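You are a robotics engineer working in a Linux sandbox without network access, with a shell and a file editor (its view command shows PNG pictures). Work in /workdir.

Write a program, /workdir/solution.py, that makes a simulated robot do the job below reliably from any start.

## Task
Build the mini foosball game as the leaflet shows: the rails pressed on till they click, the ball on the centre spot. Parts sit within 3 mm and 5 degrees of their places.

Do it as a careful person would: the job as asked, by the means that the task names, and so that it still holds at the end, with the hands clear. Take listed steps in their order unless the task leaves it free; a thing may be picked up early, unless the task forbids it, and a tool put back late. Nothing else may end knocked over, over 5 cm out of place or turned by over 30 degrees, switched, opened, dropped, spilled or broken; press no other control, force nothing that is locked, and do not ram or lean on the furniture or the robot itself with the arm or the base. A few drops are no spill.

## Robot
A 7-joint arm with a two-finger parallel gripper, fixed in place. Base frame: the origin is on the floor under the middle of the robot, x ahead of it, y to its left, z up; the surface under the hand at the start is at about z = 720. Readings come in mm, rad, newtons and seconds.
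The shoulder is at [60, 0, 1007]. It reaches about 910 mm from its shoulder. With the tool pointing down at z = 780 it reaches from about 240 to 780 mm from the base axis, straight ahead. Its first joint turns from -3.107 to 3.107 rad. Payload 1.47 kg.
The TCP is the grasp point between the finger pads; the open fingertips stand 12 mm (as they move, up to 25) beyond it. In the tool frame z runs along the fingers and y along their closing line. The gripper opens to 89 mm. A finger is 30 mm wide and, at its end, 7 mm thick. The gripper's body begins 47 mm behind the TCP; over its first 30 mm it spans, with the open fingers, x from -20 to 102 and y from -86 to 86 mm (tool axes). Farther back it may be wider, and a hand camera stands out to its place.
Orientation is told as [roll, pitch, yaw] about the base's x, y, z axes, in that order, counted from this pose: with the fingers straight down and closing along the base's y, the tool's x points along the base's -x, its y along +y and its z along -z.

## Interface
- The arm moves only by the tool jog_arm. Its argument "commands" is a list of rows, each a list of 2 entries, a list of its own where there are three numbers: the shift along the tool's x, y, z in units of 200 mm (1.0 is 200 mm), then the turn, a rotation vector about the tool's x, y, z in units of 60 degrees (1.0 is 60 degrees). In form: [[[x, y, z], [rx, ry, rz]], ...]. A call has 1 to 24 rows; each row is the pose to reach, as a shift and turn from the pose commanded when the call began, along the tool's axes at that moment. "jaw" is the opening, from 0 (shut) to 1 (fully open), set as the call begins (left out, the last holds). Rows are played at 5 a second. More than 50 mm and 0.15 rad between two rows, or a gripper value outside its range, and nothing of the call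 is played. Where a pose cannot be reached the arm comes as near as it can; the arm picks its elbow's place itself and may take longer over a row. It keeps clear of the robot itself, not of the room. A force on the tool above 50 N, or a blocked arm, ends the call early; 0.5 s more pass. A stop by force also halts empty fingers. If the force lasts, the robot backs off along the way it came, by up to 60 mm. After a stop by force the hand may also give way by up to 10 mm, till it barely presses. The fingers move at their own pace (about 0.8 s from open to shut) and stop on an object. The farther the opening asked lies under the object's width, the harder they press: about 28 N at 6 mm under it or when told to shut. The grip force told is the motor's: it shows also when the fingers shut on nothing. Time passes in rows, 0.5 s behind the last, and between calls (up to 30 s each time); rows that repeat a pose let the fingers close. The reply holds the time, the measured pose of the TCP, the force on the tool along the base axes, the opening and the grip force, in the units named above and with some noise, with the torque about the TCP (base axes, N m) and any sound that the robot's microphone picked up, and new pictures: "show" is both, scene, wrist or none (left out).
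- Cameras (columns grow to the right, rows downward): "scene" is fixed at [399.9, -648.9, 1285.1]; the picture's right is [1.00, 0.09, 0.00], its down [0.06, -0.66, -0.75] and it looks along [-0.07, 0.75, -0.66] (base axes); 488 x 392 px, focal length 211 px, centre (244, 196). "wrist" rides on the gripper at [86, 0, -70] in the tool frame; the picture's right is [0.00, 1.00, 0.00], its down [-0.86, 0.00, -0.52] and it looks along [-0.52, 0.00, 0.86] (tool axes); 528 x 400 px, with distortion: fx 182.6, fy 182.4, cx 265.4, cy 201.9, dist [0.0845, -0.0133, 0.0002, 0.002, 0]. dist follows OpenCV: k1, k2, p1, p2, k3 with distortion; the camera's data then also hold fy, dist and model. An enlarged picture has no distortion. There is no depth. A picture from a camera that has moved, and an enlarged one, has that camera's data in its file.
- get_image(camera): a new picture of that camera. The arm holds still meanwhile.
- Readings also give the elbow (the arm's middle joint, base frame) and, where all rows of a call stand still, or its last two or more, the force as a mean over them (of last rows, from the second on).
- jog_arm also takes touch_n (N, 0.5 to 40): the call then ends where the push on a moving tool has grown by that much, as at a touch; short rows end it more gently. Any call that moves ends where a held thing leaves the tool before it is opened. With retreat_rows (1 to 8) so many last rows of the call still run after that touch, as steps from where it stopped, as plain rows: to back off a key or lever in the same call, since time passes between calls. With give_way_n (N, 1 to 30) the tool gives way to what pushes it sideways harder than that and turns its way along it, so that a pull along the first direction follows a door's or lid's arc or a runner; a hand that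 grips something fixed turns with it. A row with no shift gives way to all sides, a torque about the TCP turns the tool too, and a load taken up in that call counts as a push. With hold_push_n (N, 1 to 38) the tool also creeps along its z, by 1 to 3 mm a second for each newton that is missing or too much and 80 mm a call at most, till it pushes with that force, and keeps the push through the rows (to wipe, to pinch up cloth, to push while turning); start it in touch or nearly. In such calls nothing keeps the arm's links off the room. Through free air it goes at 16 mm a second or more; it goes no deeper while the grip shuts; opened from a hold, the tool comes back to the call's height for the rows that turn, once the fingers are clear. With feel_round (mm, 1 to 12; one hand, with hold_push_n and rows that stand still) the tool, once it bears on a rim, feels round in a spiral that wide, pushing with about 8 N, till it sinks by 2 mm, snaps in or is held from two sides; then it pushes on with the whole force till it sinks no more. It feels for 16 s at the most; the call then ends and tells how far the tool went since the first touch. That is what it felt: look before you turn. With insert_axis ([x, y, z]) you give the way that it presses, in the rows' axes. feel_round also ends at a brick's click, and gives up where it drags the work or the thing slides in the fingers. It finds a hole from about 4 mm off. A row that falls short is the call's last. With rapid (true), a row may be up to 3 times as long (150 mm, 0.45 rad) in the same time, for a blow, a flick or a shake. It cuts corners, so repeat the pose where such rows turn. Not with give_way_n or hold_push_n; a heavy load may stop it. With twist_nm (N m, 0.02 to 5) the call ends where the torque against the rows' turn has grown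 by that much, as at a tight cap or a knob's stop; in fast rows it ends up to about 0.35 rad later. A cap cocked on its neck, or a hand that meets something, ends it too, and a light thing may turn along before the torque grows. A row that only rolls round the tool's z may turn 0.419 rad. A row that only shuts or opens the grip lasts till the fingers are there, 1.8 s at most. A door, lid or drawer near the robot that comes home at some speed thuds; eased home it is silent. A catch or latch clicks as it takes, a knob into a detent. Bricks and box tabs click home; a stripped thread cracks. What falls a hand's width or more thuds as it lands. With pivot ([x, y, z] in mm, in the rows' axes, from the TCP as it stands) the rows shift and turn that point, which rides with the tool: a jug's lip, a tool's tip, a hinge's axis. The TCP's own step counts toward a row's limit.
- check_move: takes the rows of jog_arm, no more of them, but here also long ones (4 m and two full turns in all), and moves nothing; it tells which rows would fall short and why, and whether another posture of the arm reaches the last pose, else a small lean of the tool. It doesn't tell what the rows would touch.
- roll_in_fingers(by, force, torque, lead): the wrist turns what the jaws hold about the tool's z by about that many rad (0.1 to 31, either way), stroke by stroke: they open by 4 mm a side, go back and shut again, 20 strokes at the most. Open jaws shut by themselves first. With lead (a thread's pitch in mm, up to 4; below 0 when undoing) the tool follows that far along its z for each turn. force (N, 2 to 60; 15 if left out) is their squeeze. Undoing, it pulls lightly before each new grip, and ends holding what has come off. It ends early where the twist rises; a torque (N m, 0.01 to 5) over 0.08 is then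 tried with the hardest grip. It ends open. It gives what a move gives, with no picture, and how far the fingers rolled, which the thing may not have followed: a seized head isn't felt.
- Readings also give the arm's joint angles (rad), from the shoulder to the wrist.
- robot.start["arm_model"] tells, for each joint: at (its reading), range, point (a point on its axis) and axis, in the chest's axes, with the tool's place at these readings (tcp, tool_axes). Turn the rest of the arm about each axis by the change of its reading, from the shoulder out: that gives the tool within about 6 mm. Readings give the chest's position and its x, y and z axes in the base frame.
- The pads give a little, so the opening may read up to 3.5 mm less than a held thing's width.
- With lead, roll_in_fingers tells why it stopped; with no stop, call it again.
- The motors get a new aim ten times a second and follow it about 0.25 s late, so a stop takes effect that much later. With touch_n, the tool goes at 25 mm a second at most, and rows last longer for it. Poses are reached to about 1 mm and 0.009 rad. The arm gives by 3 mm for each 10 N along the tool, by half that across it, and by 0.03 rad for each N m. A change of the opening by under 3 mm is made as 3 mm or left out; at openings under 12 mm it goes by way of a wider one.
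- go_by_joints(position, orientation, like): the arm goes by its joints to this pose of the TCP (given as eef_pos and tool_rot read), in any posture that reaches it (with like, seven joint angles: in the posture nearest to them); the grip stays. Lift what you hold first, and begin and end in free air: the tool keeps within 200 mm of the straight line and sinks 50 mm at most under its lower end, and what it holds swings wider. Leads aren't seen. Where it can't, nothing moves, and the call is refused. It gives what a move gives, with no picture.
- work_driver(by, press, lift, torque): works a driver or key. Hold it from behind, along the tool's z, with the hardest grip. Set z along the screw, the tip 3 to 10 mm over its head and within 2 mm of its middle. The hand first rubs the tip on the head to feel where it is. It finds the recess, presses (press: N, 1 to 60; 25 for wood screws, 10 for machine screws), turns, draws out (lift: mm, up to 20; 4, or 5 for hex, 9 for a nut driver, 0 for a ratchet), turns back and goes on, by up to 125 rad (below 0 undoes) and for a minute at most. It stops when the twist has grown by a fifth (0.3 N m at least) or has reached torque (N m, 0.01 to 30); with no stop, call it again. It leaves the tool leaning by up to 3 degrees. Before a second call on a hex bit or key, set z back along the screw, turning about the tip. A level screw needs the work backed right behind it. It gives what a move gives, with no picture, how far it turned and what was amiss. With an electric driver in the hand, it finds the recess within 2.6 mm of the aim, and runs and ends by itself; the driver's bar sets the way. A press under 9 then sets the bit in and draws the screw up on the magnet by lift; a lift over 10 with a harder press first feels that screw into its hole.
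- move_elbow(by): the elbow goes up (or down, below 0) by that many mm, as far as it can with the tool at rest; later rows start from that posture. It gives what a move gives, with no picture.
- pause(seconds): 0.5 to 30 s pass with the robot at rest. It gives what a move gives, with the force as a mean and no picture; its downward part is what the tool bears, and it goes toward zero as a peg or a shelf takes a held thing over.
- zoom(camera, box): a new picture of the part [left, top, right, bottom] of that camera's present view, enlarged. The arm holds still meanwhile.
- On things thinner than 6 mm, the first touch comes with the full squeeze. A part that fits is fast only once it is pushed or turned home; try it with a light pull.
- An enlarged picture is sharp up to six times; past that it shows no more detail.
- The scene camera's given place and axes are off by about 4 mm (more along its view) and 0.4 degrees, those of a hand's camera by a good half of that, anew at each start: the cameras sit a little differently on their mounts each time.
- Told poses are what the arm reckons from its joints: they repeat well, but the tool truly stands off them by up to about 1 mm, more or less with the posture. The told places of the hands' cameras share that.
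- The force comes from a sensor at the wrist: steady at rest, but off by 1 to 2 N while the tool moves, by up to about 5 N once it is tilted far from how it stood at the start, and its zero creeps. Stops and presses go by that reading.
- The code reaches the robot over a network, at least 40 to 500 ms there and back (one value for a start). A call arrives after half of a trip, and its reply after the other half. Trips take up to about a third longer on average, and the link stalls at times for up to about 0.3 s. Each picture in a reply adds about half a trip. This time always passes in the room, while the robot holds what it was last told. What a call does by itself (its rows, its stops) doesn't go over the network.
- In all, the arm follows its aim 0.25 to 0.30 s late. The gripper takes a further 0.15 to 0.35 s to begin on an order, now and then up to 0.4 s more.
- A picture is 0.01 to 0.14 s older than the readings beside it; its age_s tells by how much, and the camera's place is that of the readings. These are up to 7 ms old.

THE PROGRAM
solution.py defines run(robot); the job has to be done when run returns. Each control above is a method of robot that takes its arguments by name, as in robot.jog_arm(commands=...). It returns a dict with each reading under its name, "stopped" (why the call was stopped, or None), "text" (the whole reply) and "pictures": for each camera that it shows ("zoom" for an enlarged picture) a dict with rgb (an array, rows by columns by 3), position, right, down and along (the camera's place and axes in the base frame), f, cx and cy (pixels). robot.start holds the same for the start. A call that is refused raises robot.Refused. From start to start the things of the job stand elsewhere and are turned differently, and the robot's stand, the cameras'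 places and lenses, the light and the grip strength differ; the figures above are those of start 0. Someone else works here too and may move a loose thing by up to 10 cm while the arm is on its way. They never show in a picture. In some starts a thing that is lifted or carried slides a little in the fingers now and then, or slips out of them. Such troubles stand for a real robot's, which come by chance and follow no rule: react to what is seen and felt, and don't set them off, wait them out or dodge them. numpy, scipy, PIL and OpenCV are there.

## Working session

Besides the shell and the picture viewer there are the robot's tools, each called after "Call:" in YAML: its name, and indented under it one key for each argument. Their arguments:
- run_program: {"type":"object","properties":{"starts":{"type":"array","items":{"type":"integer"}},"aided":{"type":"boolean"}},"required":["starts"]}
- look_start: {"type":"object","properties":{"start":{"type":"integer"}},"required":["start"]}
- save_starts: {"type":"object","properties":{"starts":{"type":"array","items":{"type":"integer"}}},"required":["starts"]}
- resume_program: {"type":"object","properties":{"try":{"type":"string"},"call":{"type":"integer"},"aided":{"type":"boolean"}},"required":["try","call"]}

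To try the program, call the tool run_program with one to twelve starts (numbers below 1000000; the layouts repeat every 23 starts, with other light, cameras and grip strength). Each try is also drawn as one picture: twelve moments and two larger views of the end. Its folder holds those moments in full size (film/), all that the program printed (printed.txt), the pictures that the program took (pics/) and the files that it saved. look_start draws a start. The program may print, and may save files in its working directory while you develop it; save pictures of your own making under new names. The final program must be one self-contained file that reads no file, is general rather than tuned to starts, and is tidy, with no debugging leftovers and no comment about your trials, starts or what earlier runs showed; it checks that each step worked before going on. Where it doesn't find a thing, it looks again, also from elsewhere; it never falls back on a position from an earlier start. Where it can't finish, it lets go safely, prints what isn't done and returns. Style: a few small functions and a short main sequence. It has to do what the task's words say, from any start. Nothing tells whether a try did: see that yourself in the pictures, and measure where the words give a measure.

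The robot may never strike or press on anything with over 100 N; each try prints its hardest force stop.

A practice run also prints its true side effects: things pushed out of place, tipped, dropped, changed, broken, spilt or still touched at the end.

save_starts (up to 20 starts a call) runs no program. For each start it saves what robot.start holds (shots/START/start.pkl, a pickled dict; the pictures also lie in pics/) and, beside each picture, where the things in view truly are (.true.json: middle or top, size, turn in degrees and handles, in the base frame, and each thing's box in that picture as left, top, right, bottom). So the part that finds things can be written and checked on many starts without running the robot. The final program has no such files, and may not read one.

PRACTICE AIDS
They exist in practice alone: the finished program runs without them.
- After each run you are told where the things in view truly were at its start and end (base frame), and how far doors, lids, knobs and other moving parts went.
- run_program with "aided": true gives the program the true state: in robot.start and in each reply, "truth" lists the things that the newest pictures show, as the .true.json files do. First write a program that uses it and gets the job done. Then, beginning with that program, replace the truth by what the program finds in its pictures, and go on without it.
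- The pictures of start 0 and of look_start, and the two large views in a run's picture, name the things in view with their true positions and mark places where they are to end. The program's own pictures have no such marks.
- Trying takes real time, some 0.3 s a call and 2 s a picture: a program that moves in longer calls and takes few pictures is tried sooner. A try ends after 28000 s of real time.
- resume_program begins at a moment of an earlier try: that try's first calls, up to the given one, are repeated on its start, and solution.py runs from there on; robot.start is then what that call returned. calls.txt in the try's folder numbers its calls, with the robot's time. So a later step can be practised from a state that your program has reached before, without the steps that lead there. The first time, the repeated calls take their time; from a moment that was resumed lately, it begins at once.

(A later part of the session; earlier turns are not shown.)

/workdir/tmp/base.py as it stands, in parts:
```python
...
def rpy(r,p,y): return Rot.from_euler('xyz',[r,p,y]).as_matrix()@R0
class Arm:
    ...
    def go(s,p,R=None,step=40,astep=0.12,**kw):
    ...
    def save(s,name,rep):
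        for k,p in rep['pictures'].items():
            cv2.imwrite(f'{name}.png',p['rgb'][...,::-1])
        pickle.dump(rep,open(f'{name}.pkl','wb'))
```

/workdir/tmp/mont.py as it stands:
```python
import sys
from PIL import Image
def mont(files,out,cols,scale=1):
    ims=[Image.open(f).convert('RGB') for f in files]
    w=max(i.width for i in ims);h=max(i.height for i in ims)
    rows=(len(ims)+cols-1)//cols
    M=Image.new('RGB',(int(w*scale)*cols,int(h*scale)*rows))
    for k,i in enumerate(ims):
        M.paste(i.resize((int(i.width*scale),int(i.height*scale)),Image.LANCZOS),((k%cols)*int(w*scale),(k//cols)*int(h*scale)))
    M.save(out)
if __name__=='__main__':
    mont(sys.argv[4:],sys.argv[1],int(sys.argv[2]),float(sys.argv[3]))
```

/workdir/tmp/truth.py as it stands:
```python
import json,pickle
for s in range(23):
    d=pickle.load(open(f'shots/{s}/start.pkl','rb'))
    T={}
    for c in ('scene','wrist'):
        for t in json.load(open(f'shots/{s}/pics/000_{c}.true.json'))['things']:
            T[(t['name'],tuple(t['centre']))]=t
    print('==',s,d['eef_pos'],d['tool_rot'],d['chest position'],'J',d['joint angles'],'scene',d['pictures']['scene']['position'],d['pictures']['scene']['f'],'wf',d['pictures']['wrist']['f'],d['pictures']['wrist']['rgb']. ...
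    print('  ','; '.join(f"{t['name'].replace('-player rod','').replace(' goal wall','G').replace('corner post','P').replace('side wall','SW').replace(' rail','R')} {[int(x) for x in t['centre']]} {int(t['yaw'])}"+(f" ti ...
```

View /workdir/tmp/a.png

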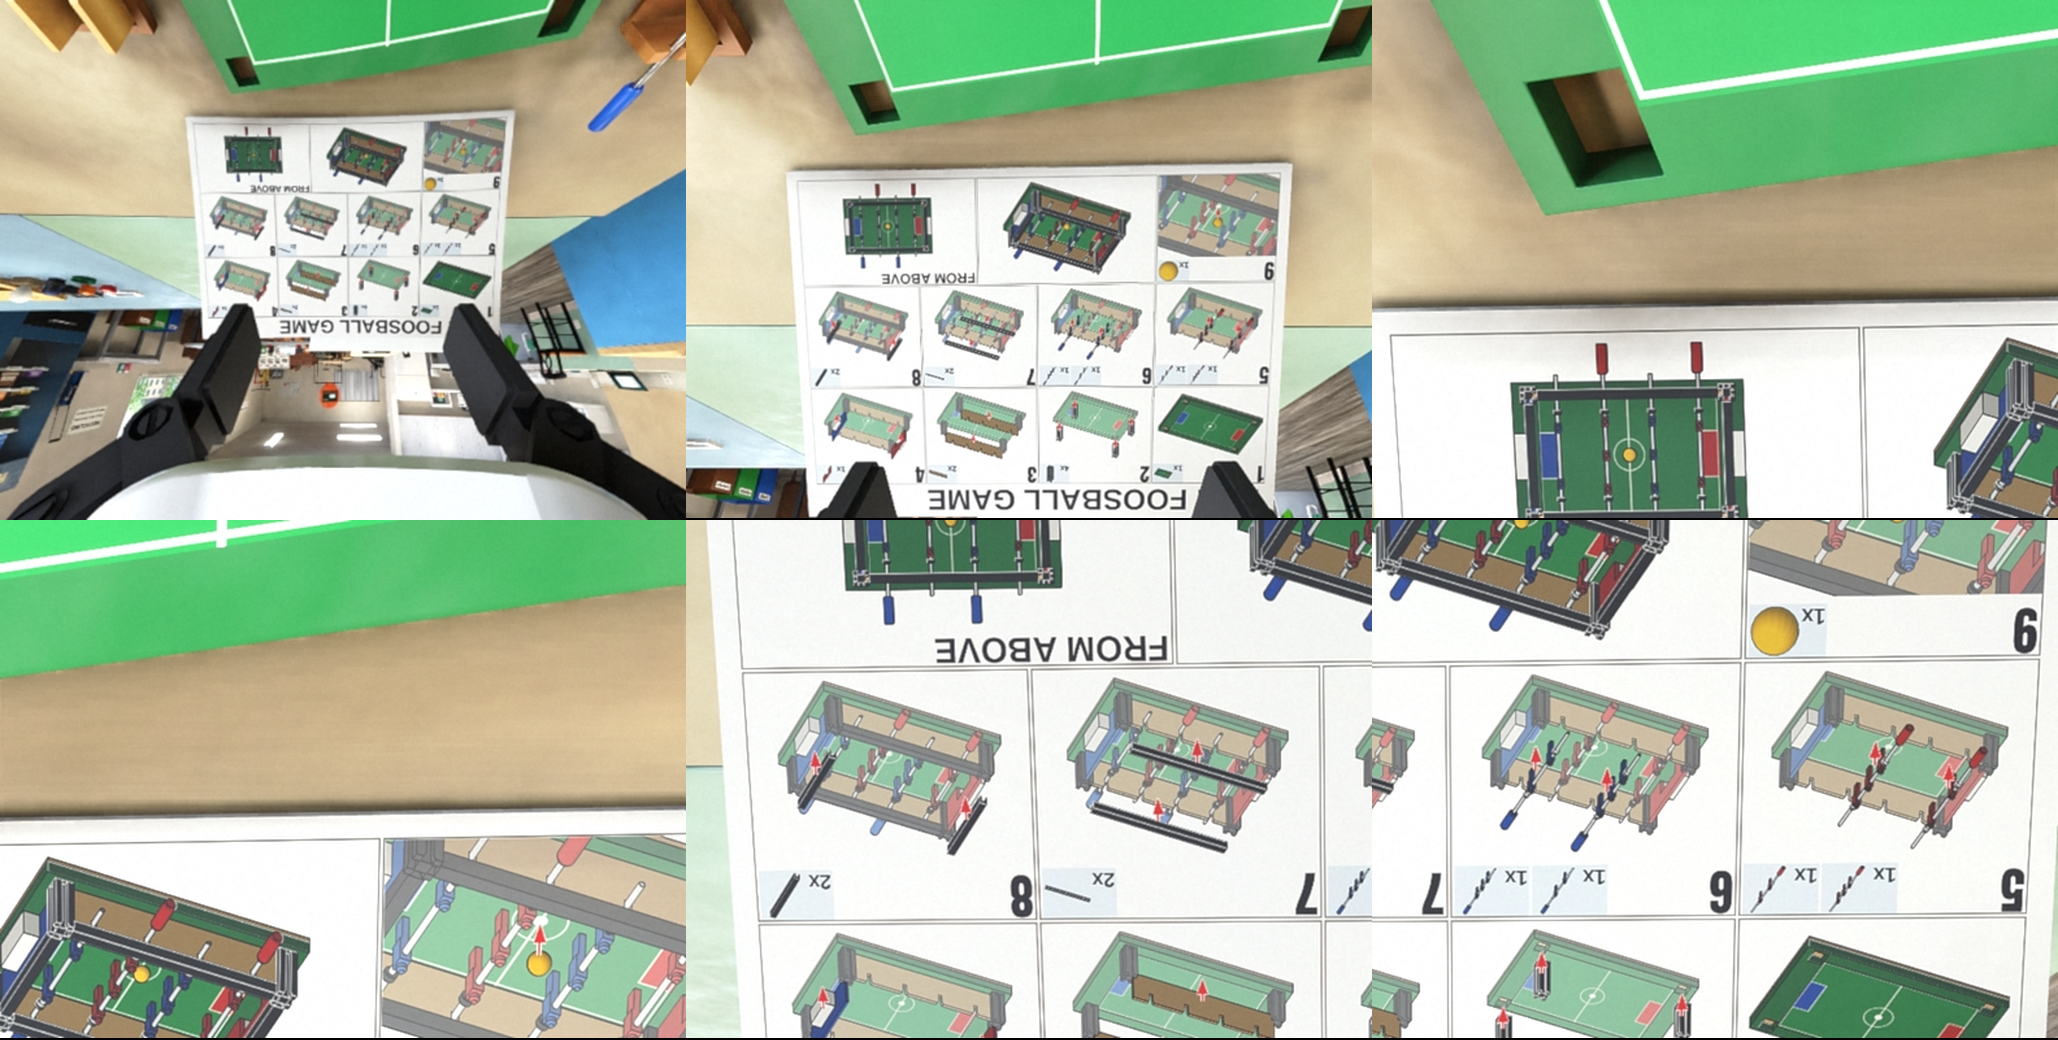

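View /workdir/runs/003_start0/film.png

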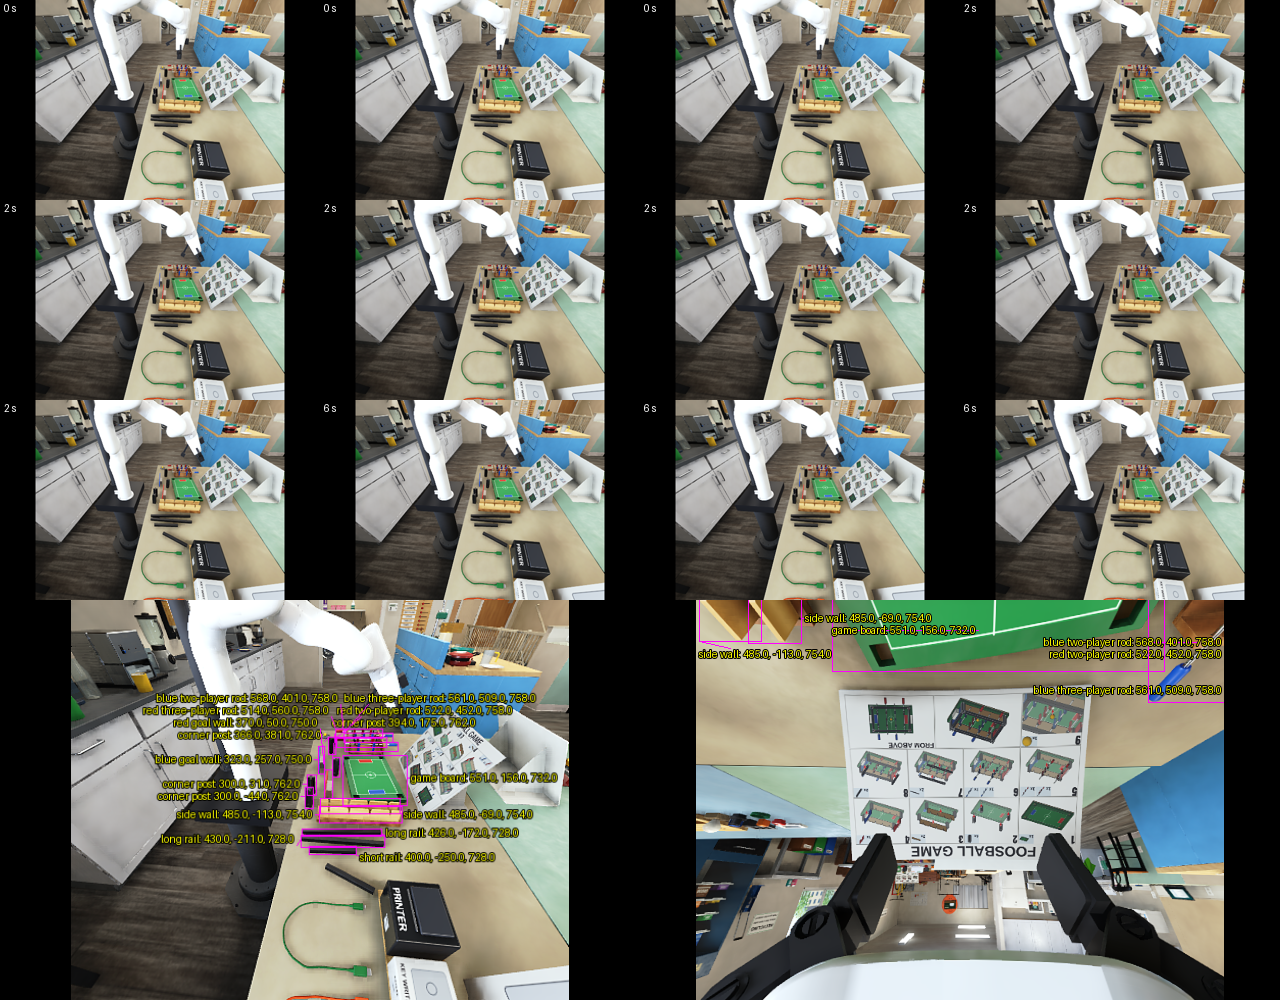

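```bash
cd /workdir; cat >> tmp/base.py <<'E'
def proj(pic,P):
    d=np.atleast_2d(P)-pic['position']
    z=d@pic['along']; x=d@pic['right']/z; y=d@pic['down']/z
    if 'dist' in pic:
        k1,k2,p1,p2,k3=pic['dist']; r2=x*x+y*y; g=1+k1*r2+k2*r2*r2+k3*r2**3
        x,y=x*g+2*p1*x*y+p2*(r2+2*x*x), y*g+p1*(r2+2*y*y)+2*p2*x*y
    return np.c_[pic['cx']+pic['f']*x,pic['cy']+pic.get('fy',pic['f'])*y]
def wristcam(a):
    w=dict(a.r.start['pictures']['wrist']); Rs=rpy(*a.r.start['tool_rot']); T=a.R@Rs.T
    w['position']=a.p+T@(w['position']-np.array(a.r.start['eef_pos']))
    for k in ('right','down','along'): w[k]=T@w[k]
    return w
def zoomat(a,name,P,half):
    u,v=proj(wristcam(a),np.array(P,float))[0]
    b=[int(max(0,u-half*1.32)),int(max(0,v-half)),int(min(528,u+half*1.32)),int(min(400,v+half))]
    r=a.r.zoom(camera='wrist',box=b); a.save(name,r)
E
cat tmp/base.py > solution.py; cat >> solution.py <<'E'
def run(robot):
    a=Arm(robot)
    r=a.go([610,130,1020],rpy(0,-0.6,0))
    for i,(u,v) in enumerate([(195,122),(282,120),(358,118),(183,168),(240,168),(295,168),(353,168),(185,215),(240,215),(295,215),(350,215)]):
        r=robot.zoom(camera='wrist',box=[u-44,v-33,u+44,v+33]); a.save(f'p{i:02d}',r)
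    a.go([480,175,900],rpy(0,0,0))
    a.go([480,175,860],rpy(0,0,0))
    zoomat(a,'q0',[394,175,790],34)
    zoomat(a,'q1',[370,50,760],70)
    zoomat(a,'q2',[480,0,744],40)
    a.go([450,175,880],rpy(0,0,0))
    zoomat(a,'q3',[366,381,770],40)
    a.go([500,240,880],rpy(0,0.5,0))
    zoomat(a,'q4',[323,257,750],80)
    zoomat(a,'q5',[394,175,762],60)
    a.go([520,470,880],rpy(0,0,0))
    zoomat(a,'q6',[540,480,760],130)
    zoomat(a,'q7',[522,452,760],50)
    zoomat(a,'q8',[440,452,760],60)
    a.go([430,550,880],rpy(0,0,0))
    zoomat(a,'q9',[318,573,734],50)
    a.go([520,0,900],rpy(0,0,0))
    zoomat(a,'q10',[450,-90,760],90)
    a.go([480,-220,880],rpy(0,0,0))
    zoomat(a,'q11',[426,-240,728],110)
    a.go([400,-220,880],rpy(0,-0.3,0))
    zoomat(a,'q12',[310,-200,728],50)
E
```

```text
(no output)
```

Call:
run_program:
  starts: [0]
  aided: true

```text
start 0: the program ran to its end; ended at 39 s after 34 calls; force stops 0; side effects: none; picture: runs/004_start0/film.png
truly, at the start (base frame, mm): game board middle [551.0, 156.0, 732.0], turned -83.0 degrees; corner post middle [366.0, 381.0, 762.0], turned -63.0 degrees; corner post middle [300.0, 31.0, 762.0], turned -37.0 degrees; corner post middle [394.0, 175.0, 762.0], turned 71.0 degrees; corner post middle [300.0, -44.0, 762.0], turned -98.0 degrees; side wall middle [485.0, -69.0, 754.0], turned 1.0 degrees; red goal wall middle [370.0, 50.0, 750.0], turned -90.0 degrees; side wall middle [485.0, -113.0, 754.0], turned 1.0 degrees; blue goal wall middle [323.0, 257.0, 750.0], turned -86.0 degrees; red two-player rod middle [522.0, 452.0, 758.0], turned -86.0 degrees; blue three-player rod middle [561.0, 509.0, 758.0], turned 94.0 degrees; red three-player rod middle [514.0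, 560.0, 758.0], turned -86.0 degrees; blue two-player rod middle [568.0, 401.0, 758.0], turned 94.0 degrees; small ball middle [318.0, 573.0, 734.0], turned -109.0 degrees; long rail middle [426.0, -172.0, 728.0], turned 4.0 degrees; short rail middle [400.0, -250.0, 728.0], turned 3.0 degrees
truly, at the end (base frame, mm): game board middle [551.0, 156.0, 732.0], turned -83.0 degrees; corner post middle [366.0, 381.0, 762.0], turned -63.0 degrees; corner post middle [394.0, 175.0, 762.0], turned 71.0 degrees; corner post middle [300.0, -44.0, 762.0], turned -98.0 degrees; side wall middle [485.0, -69.0, 754.0], turned 1.0 degrees; red goal wall middle [370.0, 50.0, 750.0], turned -90.0 degrees; side wall middle [485.0, -113.0, 754.0], turned 1.0 degrees; red two-player rod middle [522.0, 452.0, 758.0], turned -86.0 degrees; blue three-player rod middle [561.0, 509.0, 758.0], turned 94.0 degrees; red three-player rod middle [514.0, 560.0, 758.0], turned -86.0 degrees; blue two-player rod middle [568.0, 401.0, 758.0], turned 94.0 degrees; long rail middle [426.0, -172.0, 728.0], turned 4.0 degrees; short rail middle [400.0, -250.0, 728.0], turned 3.0 degrees; long rail middle [430.0, -211.0, 728.0], turned 0.0 degrees; short rail middle [452.0, -339.0, 728.0], turned 154.0 degrees; wall stand middle [485.0, -91.0, 728.0], turned -89.0 degrees
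```

```bash
cd /workdir/runs/004_start0; cat printed.txt; python3 - <<'E'
from PIL import Image
import glob,sys
sys.path.insert(0,'/workdir/tmp')
from mont import mont
for i in range(11): Image.open(f'p{i:02d}.png').rotate(180).save(f'/workdir/tmp/p{i:02d}.png')
mont([f'/workdir/tmp/p{i:02d}.png' for i in [10,9,8,7,6,5,4,3,2,1,0]],'/workdir/tmp/a.png',4,1)
mont([f'q{i}.png' for i in range(13)],'/workdir/tmp/b.png',4,1)
E
```

```text
(no output)
```

View /workdir/tmp/a.png

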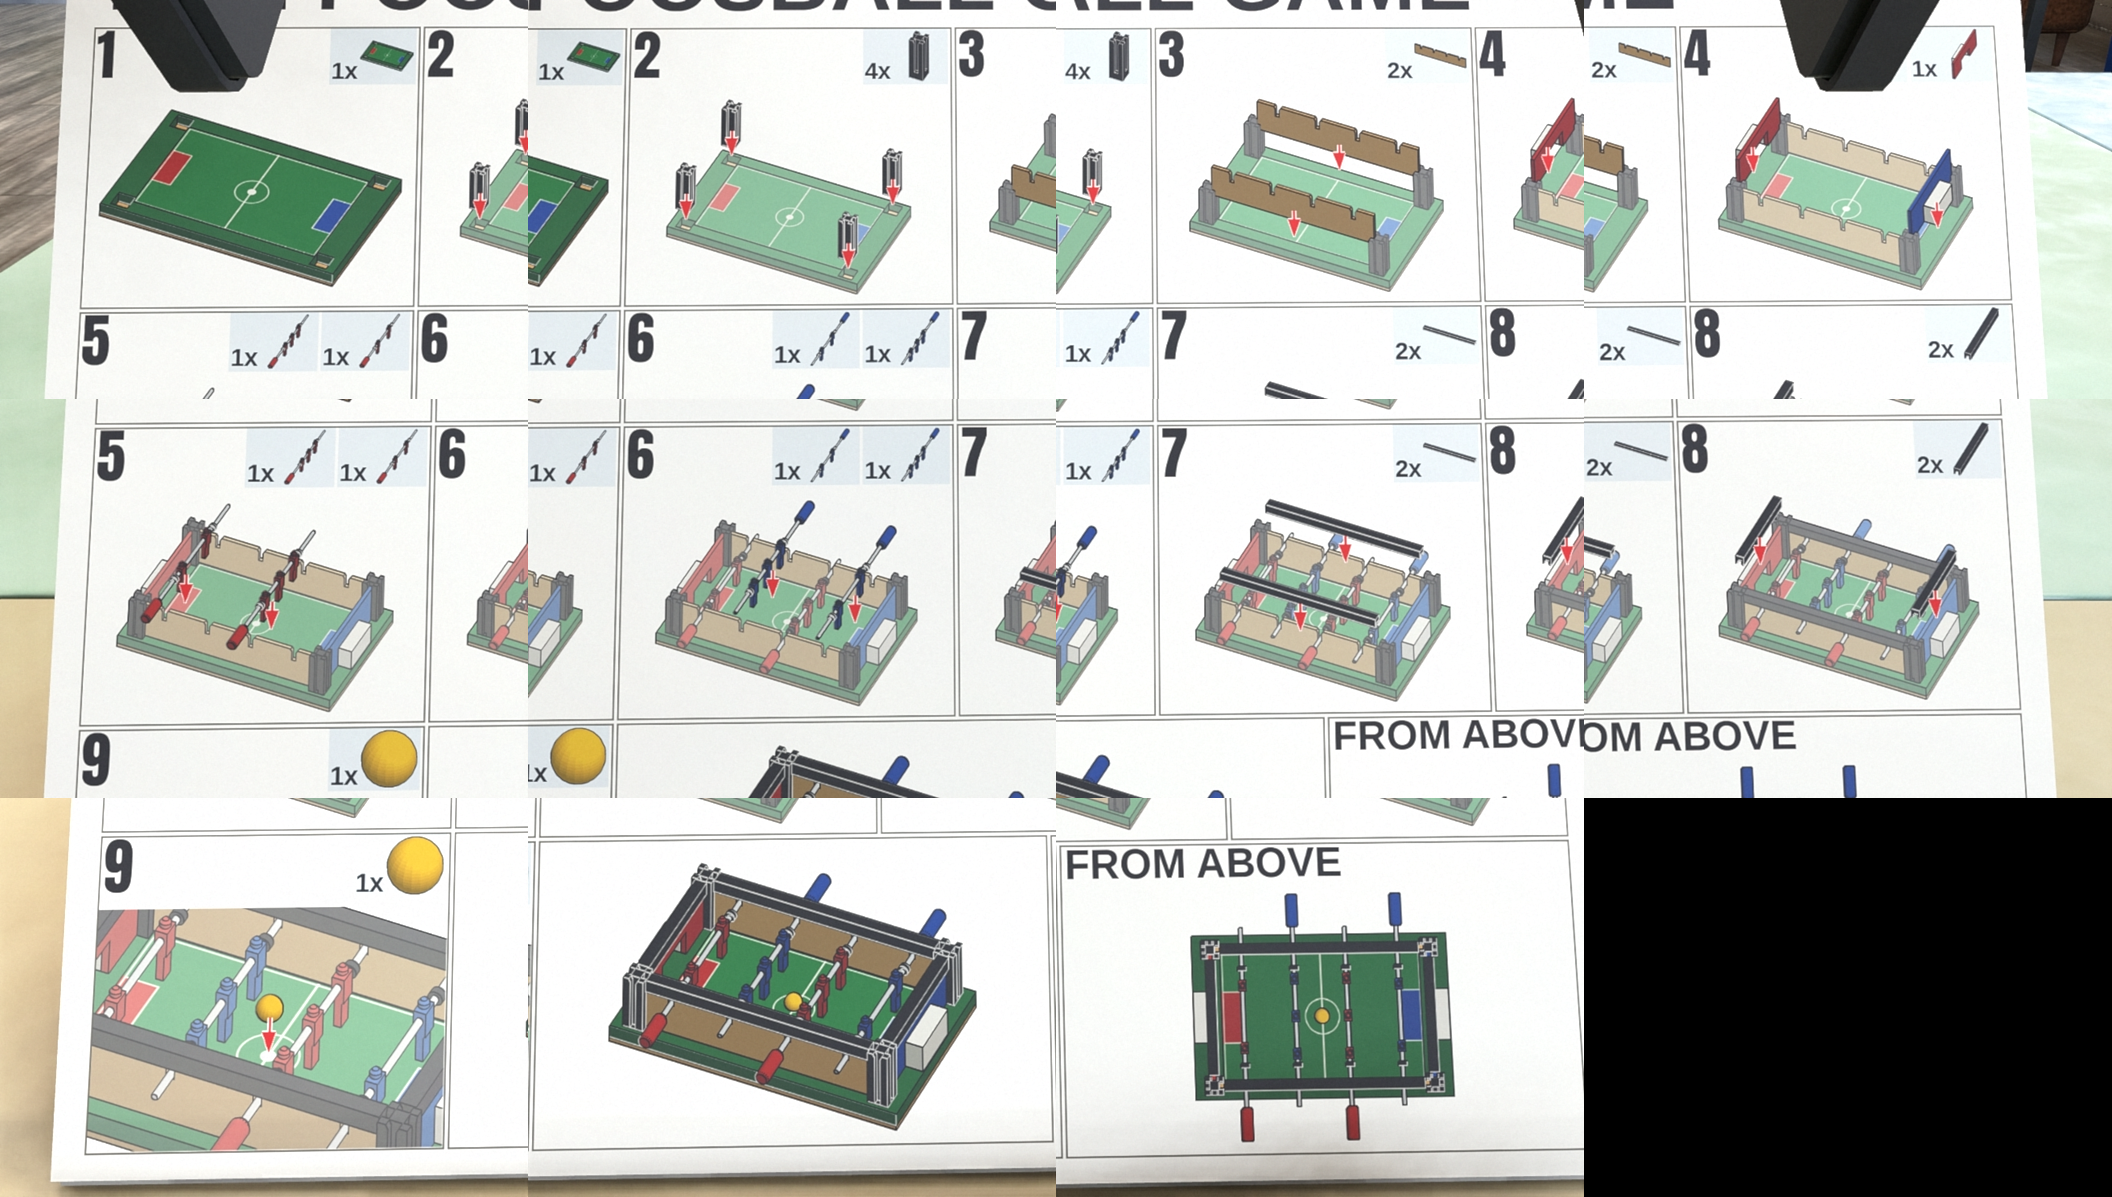

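View /workdir/tmp/b.png

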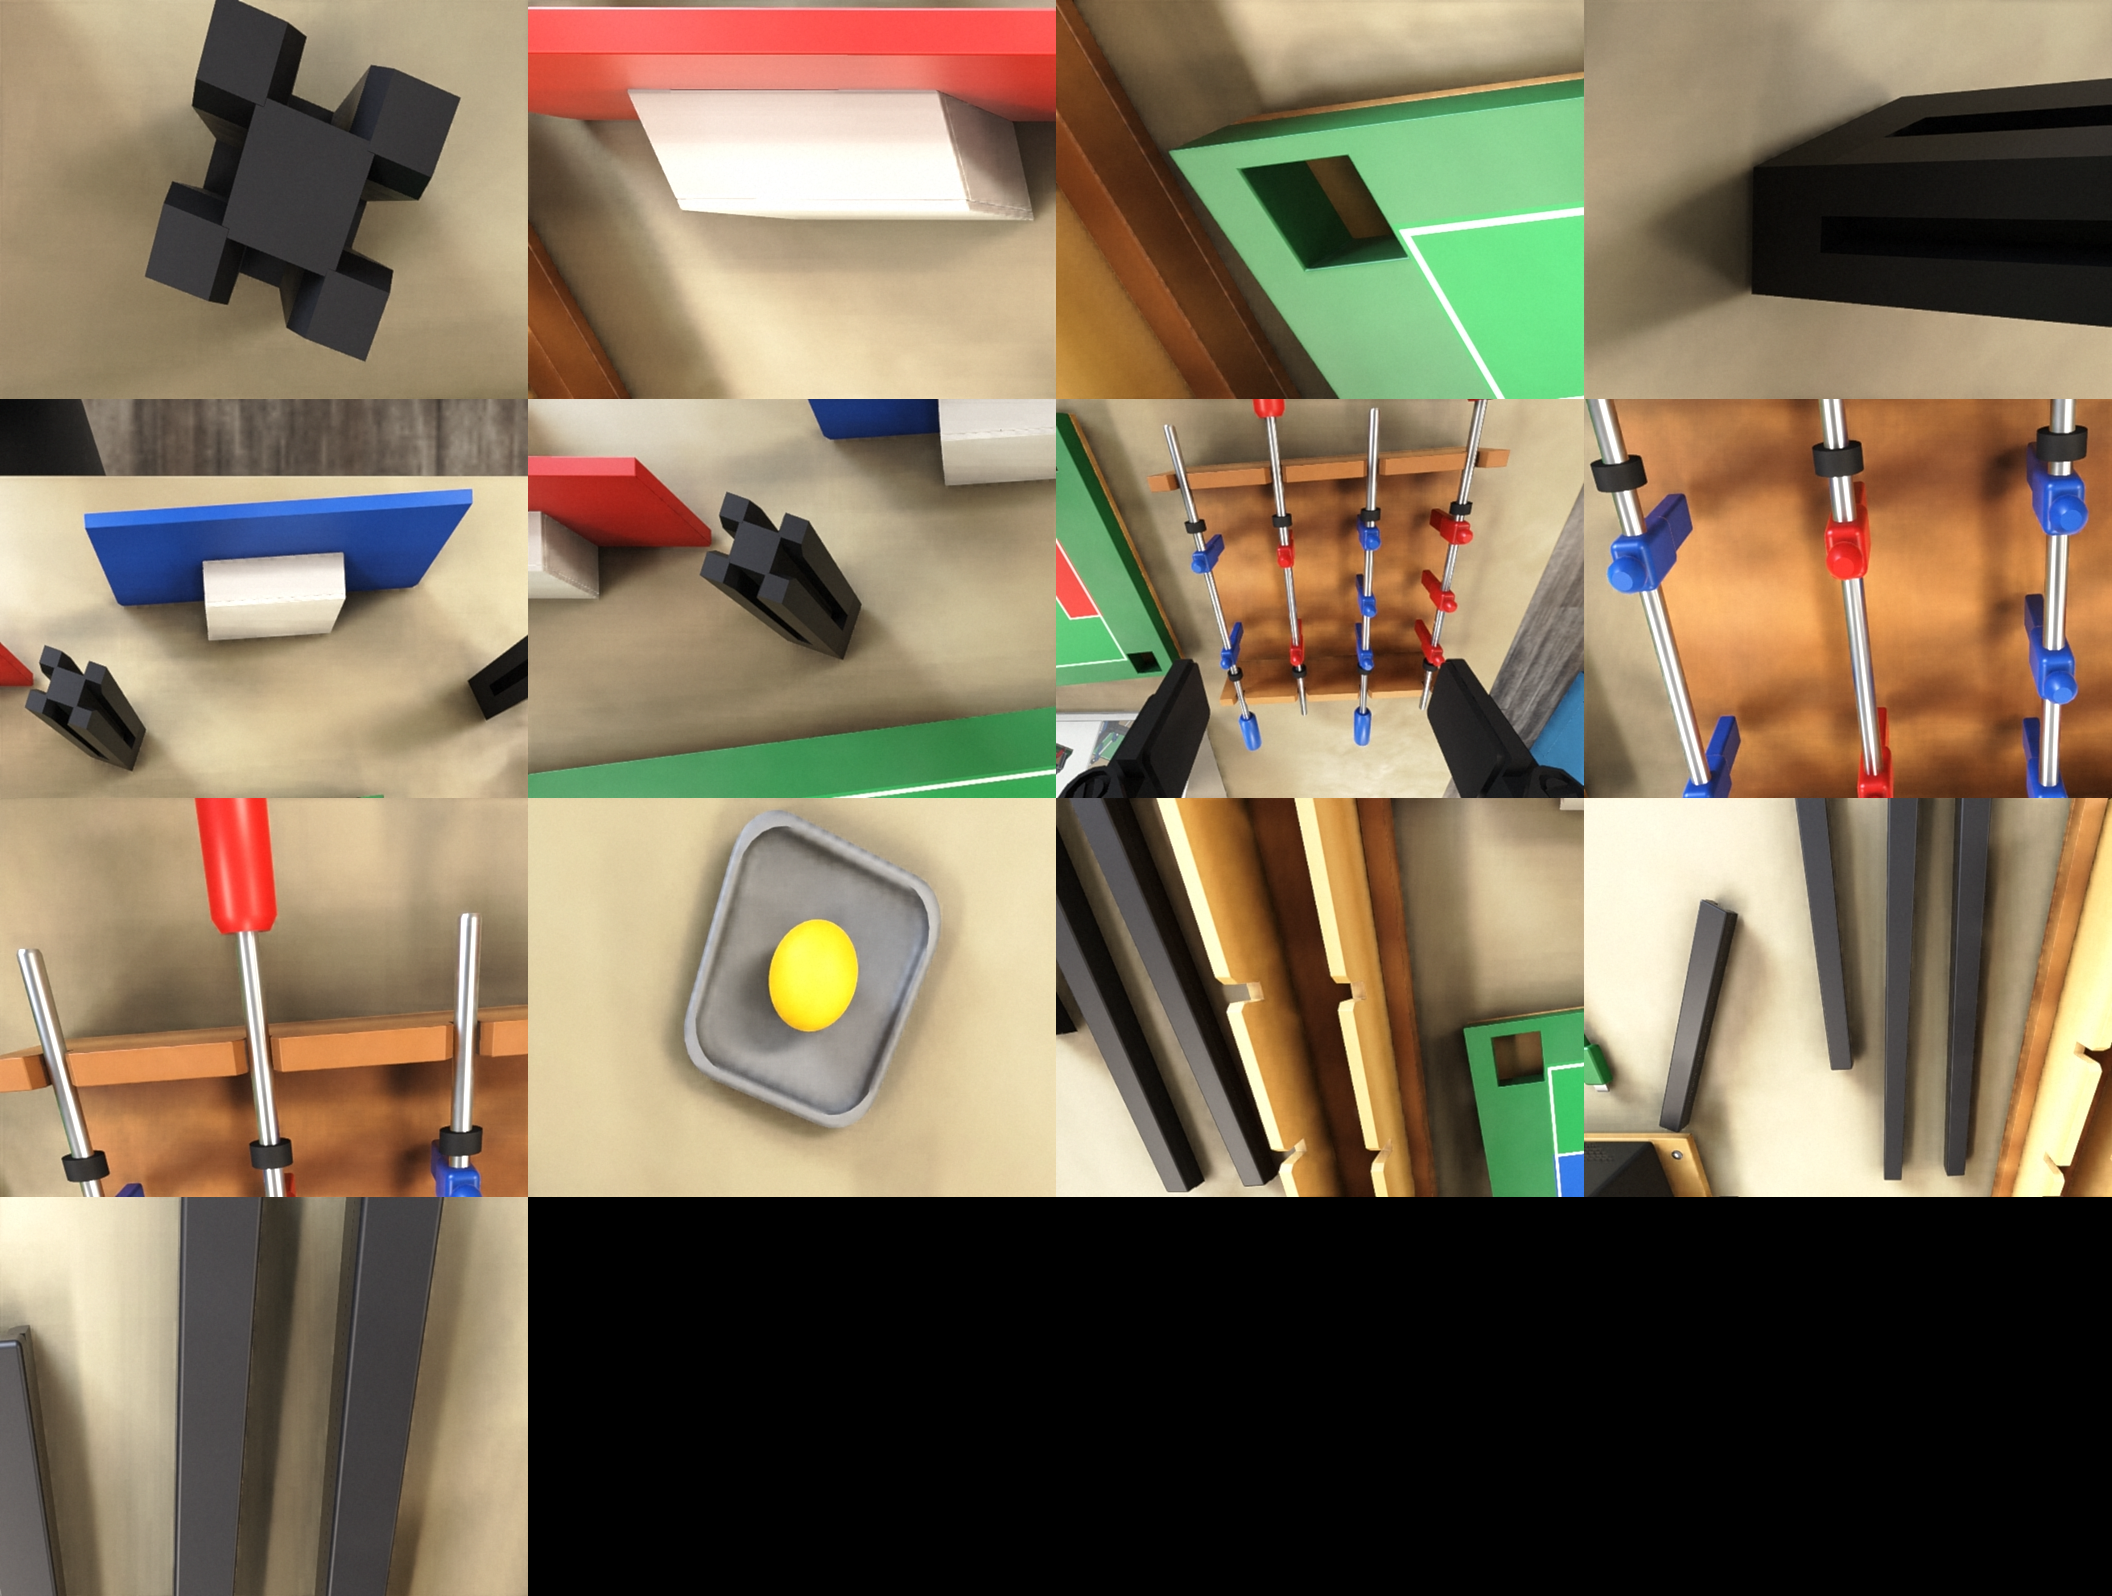

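```bash
cd /workdir
cat tmp/base.py > solution.py; cat >> solution.py <<'E'
def run(robot):
    a=Arm(robot)
    B=np.array([551,156,744.])
    def view(name,T,yaw,h,off=30,pitch=0,boxes=([66,0,462,300],)):
        R=Rot.from_euler('z',yaw).as_matrix()@rpy(0,pitch,0)
        p=np.array(T)-R@np.array([off,0,h])
        while abs(yaw-view.yaw)>1.5:
            view.yaw+=np.sign(yaw-view.yaw)*1.5; a.go(a.p,rpy(0,0,view.yaw))
        view.yaw=yaw
        r=a.go(p,R); print(name,r['eef_pos'],r['tool_rot'],r['joint angles'])
        for i,b in enumerate(boxes):
            a.save(f'{name}_{i}',robot.zoom(camera='wrist',box=b))
    view.yaw=0
    view('c0',B,-0.3,150)
    view('c1',B,-1.45,170,boxes=([66,0,462,300],[176,20,352,153]))
    view('c2',B,-3.0,150,boxes=([66,0,462,300],[176,20,352,153]))
    view('c3',B,-3.0,250,pitch=0.35,off=-10)
    view('c4',B,-4.6,170)
    view('c5',B+[-60,-120,0],-3.0,100,off=70,boxes=([66,0,462,300],[176,0,352,133]))
    view('c6',B+[-90,130,0],-3.0,100,off=70,boxes=([66,0,462,300],[176,0,352,133]))
    view('g0',[370,50,760],-3.0,120,off=10,boxes=([132,50,396,250],))
    view('p0',[394,175,770],-3.5,80,off=-10,boxes=([176,130,352,263],))
    view('g1',[323,257,760],-3.0,140,off=-40,pitch=0.,boxes=([176,130,352,263],))
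    view('r0',[540,480,770],-4.6,140,off=20,boxes=([66,0,462,300],[132,50,396,250]))
    view('r1',[540,480,770],-3.0,140,off=20,boxes=([66,0,462,300],[132,50,396,250]))
    view('r2',[540,400,760],-4.6,110,off=-20,pitch=-0.3,boxes=([66,0,462,300],[176,130,352,263]))
    view('w0',[485,-80,760],-1.57,130,off=-20,pitch=-0.3,boxes=([66,0,462,300],[176,130,352,263],[66,130,242,263],[286,130,462,263]))
    view('w1',[485,-90,780],-3.14,130,off=20,boxes=([66,0,462,300],[132,50,396,250]))
    view('l0',[400,-250,730],-3.14,130,off=20,boxes=([66,0,462,300],[132,50,396,250]))
    a.go([420,-250,900],a.R)
    a.go([480,-250,800],Rot.from_euler('z',-3.14).as_matrix()@rpy(0,-0.45,0))
    a.save('l1',robot.get_image(camera='wrist'))
    zoomat(a,'l2',[474,-246,728],34)
    a.go([420,-100,950],rpy(0,0,-3.14),jaw=0.3)
    a.save('f0',robot.get_image(camera='wrist'))
    sc=robot.start['pictures']['scene']
    u,v=proj(sc,a.p+[0,0,30])[0]; a.save('f1',robot.zoom(camera='scene',box=[int(u-44),int(v-35),int(u+44),int(v+35)]))
    a.go([420,-100,950],rpy(0,0,-1.57),jaw=0.3)
    a.save('f2',robot.zoom(camera='scene',box=[int(u-44),int(v-35),int(u+44),int(v+35)]))
    # push test on the board: closed finger against its far-left end
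    a.go([531,360,900],rpy(0,0,-3.0),jaw=0.0)
    a.go([531,350,800],a.R)
    a.go([531,345,752],a.R,touch_n=5)
    for k in range(4):
        r=a.go(a.p+[0,-8,0],a.R,step=2); print(r['eef_pos'],r['force'])
    a.go(a.p+[0,8,0],a.R); a.go(a.p+[0,0,150],a.R)
E
```

```text
(no output)
```

Call:
run_program:
  starts: [0]
  aided: true

```text
start 0: the program ran to its end; ended at 116 s after 71 calls; force stops 0; side effects: none; picture: runs/005_start0/film.png
truly, at the start (base frame, mm): game board middle [551.0, 156.0, 732.0], turned -83.0 degrees; corner post middle [366.0, 381.0, 762.0], turned -63.0 degrees; corner post middle [300.0, 31.0, 762.0], turned -37.0 degrees; corner post middle [394.0, 175.0, 762.0], turned 71.0 degrees; corner post middle [300.0, -44.0, 762.0], turned -98.0 degrees; side wall middle [485.0, -69.0, 754.0], turned 1.0 degrees; red goal wall middle [370.0, 50.0, 750.0], turned -90.0 degrees; side wall middle [485.0, -113.0, 754.0], turned 1.0 degrees; blue goal wall middle [323.0, 257.0, 750.0], turned -86.0 degrees; red two-player rod middle [522.0, 452.0, 758.0], turned -86.0 degrees; blue three-player rod middle [561.0, 509.0, 758.0], turned 94.0 degrees; red three-player rod middle [514.0, 560.0, 758.0], turned -86.0 degrees; blue two-player rod middle [568.0, 401.0, 758.0], turned 94.0 degrees; small ball middle [318.0, 573.0, 734.0], turned -109.0 degrees; long rail middle [426.0, -172.0, 728.0], turned 4.0 degrees; short rail middle [400.0, -250.0, 728.0], turned 3.0 degrees
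truly, at the end (base frame, mm): game board middle [552.0, 135.0, 732.0], turned -82.0 degrees; corner post middle [366.0, 381.0, 762.0], turned -63.0 degrees; corner post middle [300.0, 31.0, 762.0], turned -37.0 degrees; corner post middle [394.0, 175.0, 762.0], turned 71.0 degrees; corner post middle [300.0, -44.0, 762.0], turned -98.0 degrees; side wall middle [485.0, -69.0, 754.0], turned 1.0 degrees; red goal wall middle [370.0, 50.0, 750.0], turned -90.0 degrees; side wall middle [485.0, -113.0, 754.0], turned 1.0 degrees; blue goal wall middle [323.0, 257.0, 750.0], turned -86.0 degrees; red two-player rod middle [522.0, 452.0, 758.0], turned -86.0 degrees; blue three-player rod middle [561.0, 509.0, 758.0], turned 94.0 degrees; red three-player rod middle [514.0, 560.0, 758.0], turned -86.0 degrees; blue two-player rod middle [568.0, 401.0, 758.0], turned 94.0 degrees; small ball middle [318.0, 573.0, 734.0], turned -109.0 degrees; long rail middle [426.0, -172.0, 728.0], turned 4.0 degrees; short rail middle [400.0, -250.0, 728.0], turned 3.0 degrees
c0 [579.9, 147.0, 893.6] [-0.005, 0.004, -0.304] [0.361, 0.311, -0.094, 1.861, 0.031, 0.977, -2.585]
c1 [554.1, 126.8, 914.4] [0.002, 0.002, -1.452] [0.443, 0.188, -0.204, 1.97, 0.047, 0.984, -1.473]
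c2 [521.2, 152.2, 893.4] [0.002, 0.0, -2.997] [0.588, 0.143, -0.278, 2.096, 0.047, 0.909, 0.138]
c3 [475.0, 145.6, 981.9] [0.002, 0.349, -2.998] [0.654, -0.347, -0.276, 2.447, -0.271, 0.707, 0.414]
c4 [547.9, 186.3, 914.5] [-0.002, 0.002, 1.686] [0.476, 0.223, -0.119, 1.92, 0.028, 0.998, 1.801]
c5 [420.9, 25.6, 843.8] [0.002, 0.0, -2.999] [0.175, -0.154, -0.103, 2.601, -0.026, 0.693, -0.051]
c6 [391.4, 276.3, 844.0] [0.003, 0.001, -3.0] [0.45, 0.065, 0.246, 2.354, -0.028, 0.724, 0.576]
g0 [359.6, 48.1, 880.7] [-0.002, 0.002, -3.002] [0.278, -0.461, -0.122, 2.744, -0.07, 0.857, 0.073]
p0 [403.4, 172.4, 849.8] [0.0, -0.002, 2.782] [0.335, -0.094, 0.131, 2.519, 0.019, 0.719, 0.81]
g1 [362.6, 263.6, 900.1] [0.0, -0.002, -3.0] [0.476, -0.141, 0.236, 2.396, 0.044, 0.887, 0.541]
r0 [538.6, 499.8, 909.7] [0.0, 0.002, 1.684] [0.677, 0.941, 0.298, 0.822, -0.246, 1.407, 2.354]
r1 [520.8, 477.4, 910.2] [0.002, 0.002, -3.002] [0.497, 0.808, 0.527, 1.119, -0.387, 1.309, 0.846]
r2 [545.4, 350.9, 859.7] [-0.004, -0.3, 1.684] [0.178, 0.496, 0.422, 1.801, 0.11, 0.756, 1.925]
w0 [484.5, -22.4, 877.8] [-0.002, -0.295, -1.569] [-0.721, -0.003, 0.794, 2.33, -0.384, 0.876, -1.243]
w1 [465.0, -90.1, 910.1] [0.004, 0.0, -3.138] [-0.892, -0.141, 0.661, 2.335, 0.105, 0.918, -0.304]
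l0 [379.7, -250.5, 859.9] [-0.002, 0.0, -3.138] [-1.049, -0.051, 0.382, 2.429, 0.03, 0.759, -0.689]
[530.3, 339.5, 752.3] [0.2, 4.2, -1.1]
[529.2, 335.0, 753.2] [-0.6, 7.7, -0.1]
[529.4, 326.7, 753.6] [-0.3, 7.6, 1.0]
[529.1, 318.5, 753.6] [-1.0, 7.3, 1.3]
```

```bash
cd /workdir/runs/005_start0; python3 ../../tmp/mont.py ../../tmp/a.png 4 1 c0_0.png c1_0.png c2_0.png c3_0.png c5_1.png g0_0.png p0_0.png g1_0.png r0_0.png r1_1.png r2_0.png r2_1.png; python3 ../../tmp/mont.py ../../tmp/b.png 4 1 w0_0.png w0_1.png w0_2.png w1_0.png l0_0.png l1.png l2.png f0.png f1.png f2.png
```

```text
(no output)
```

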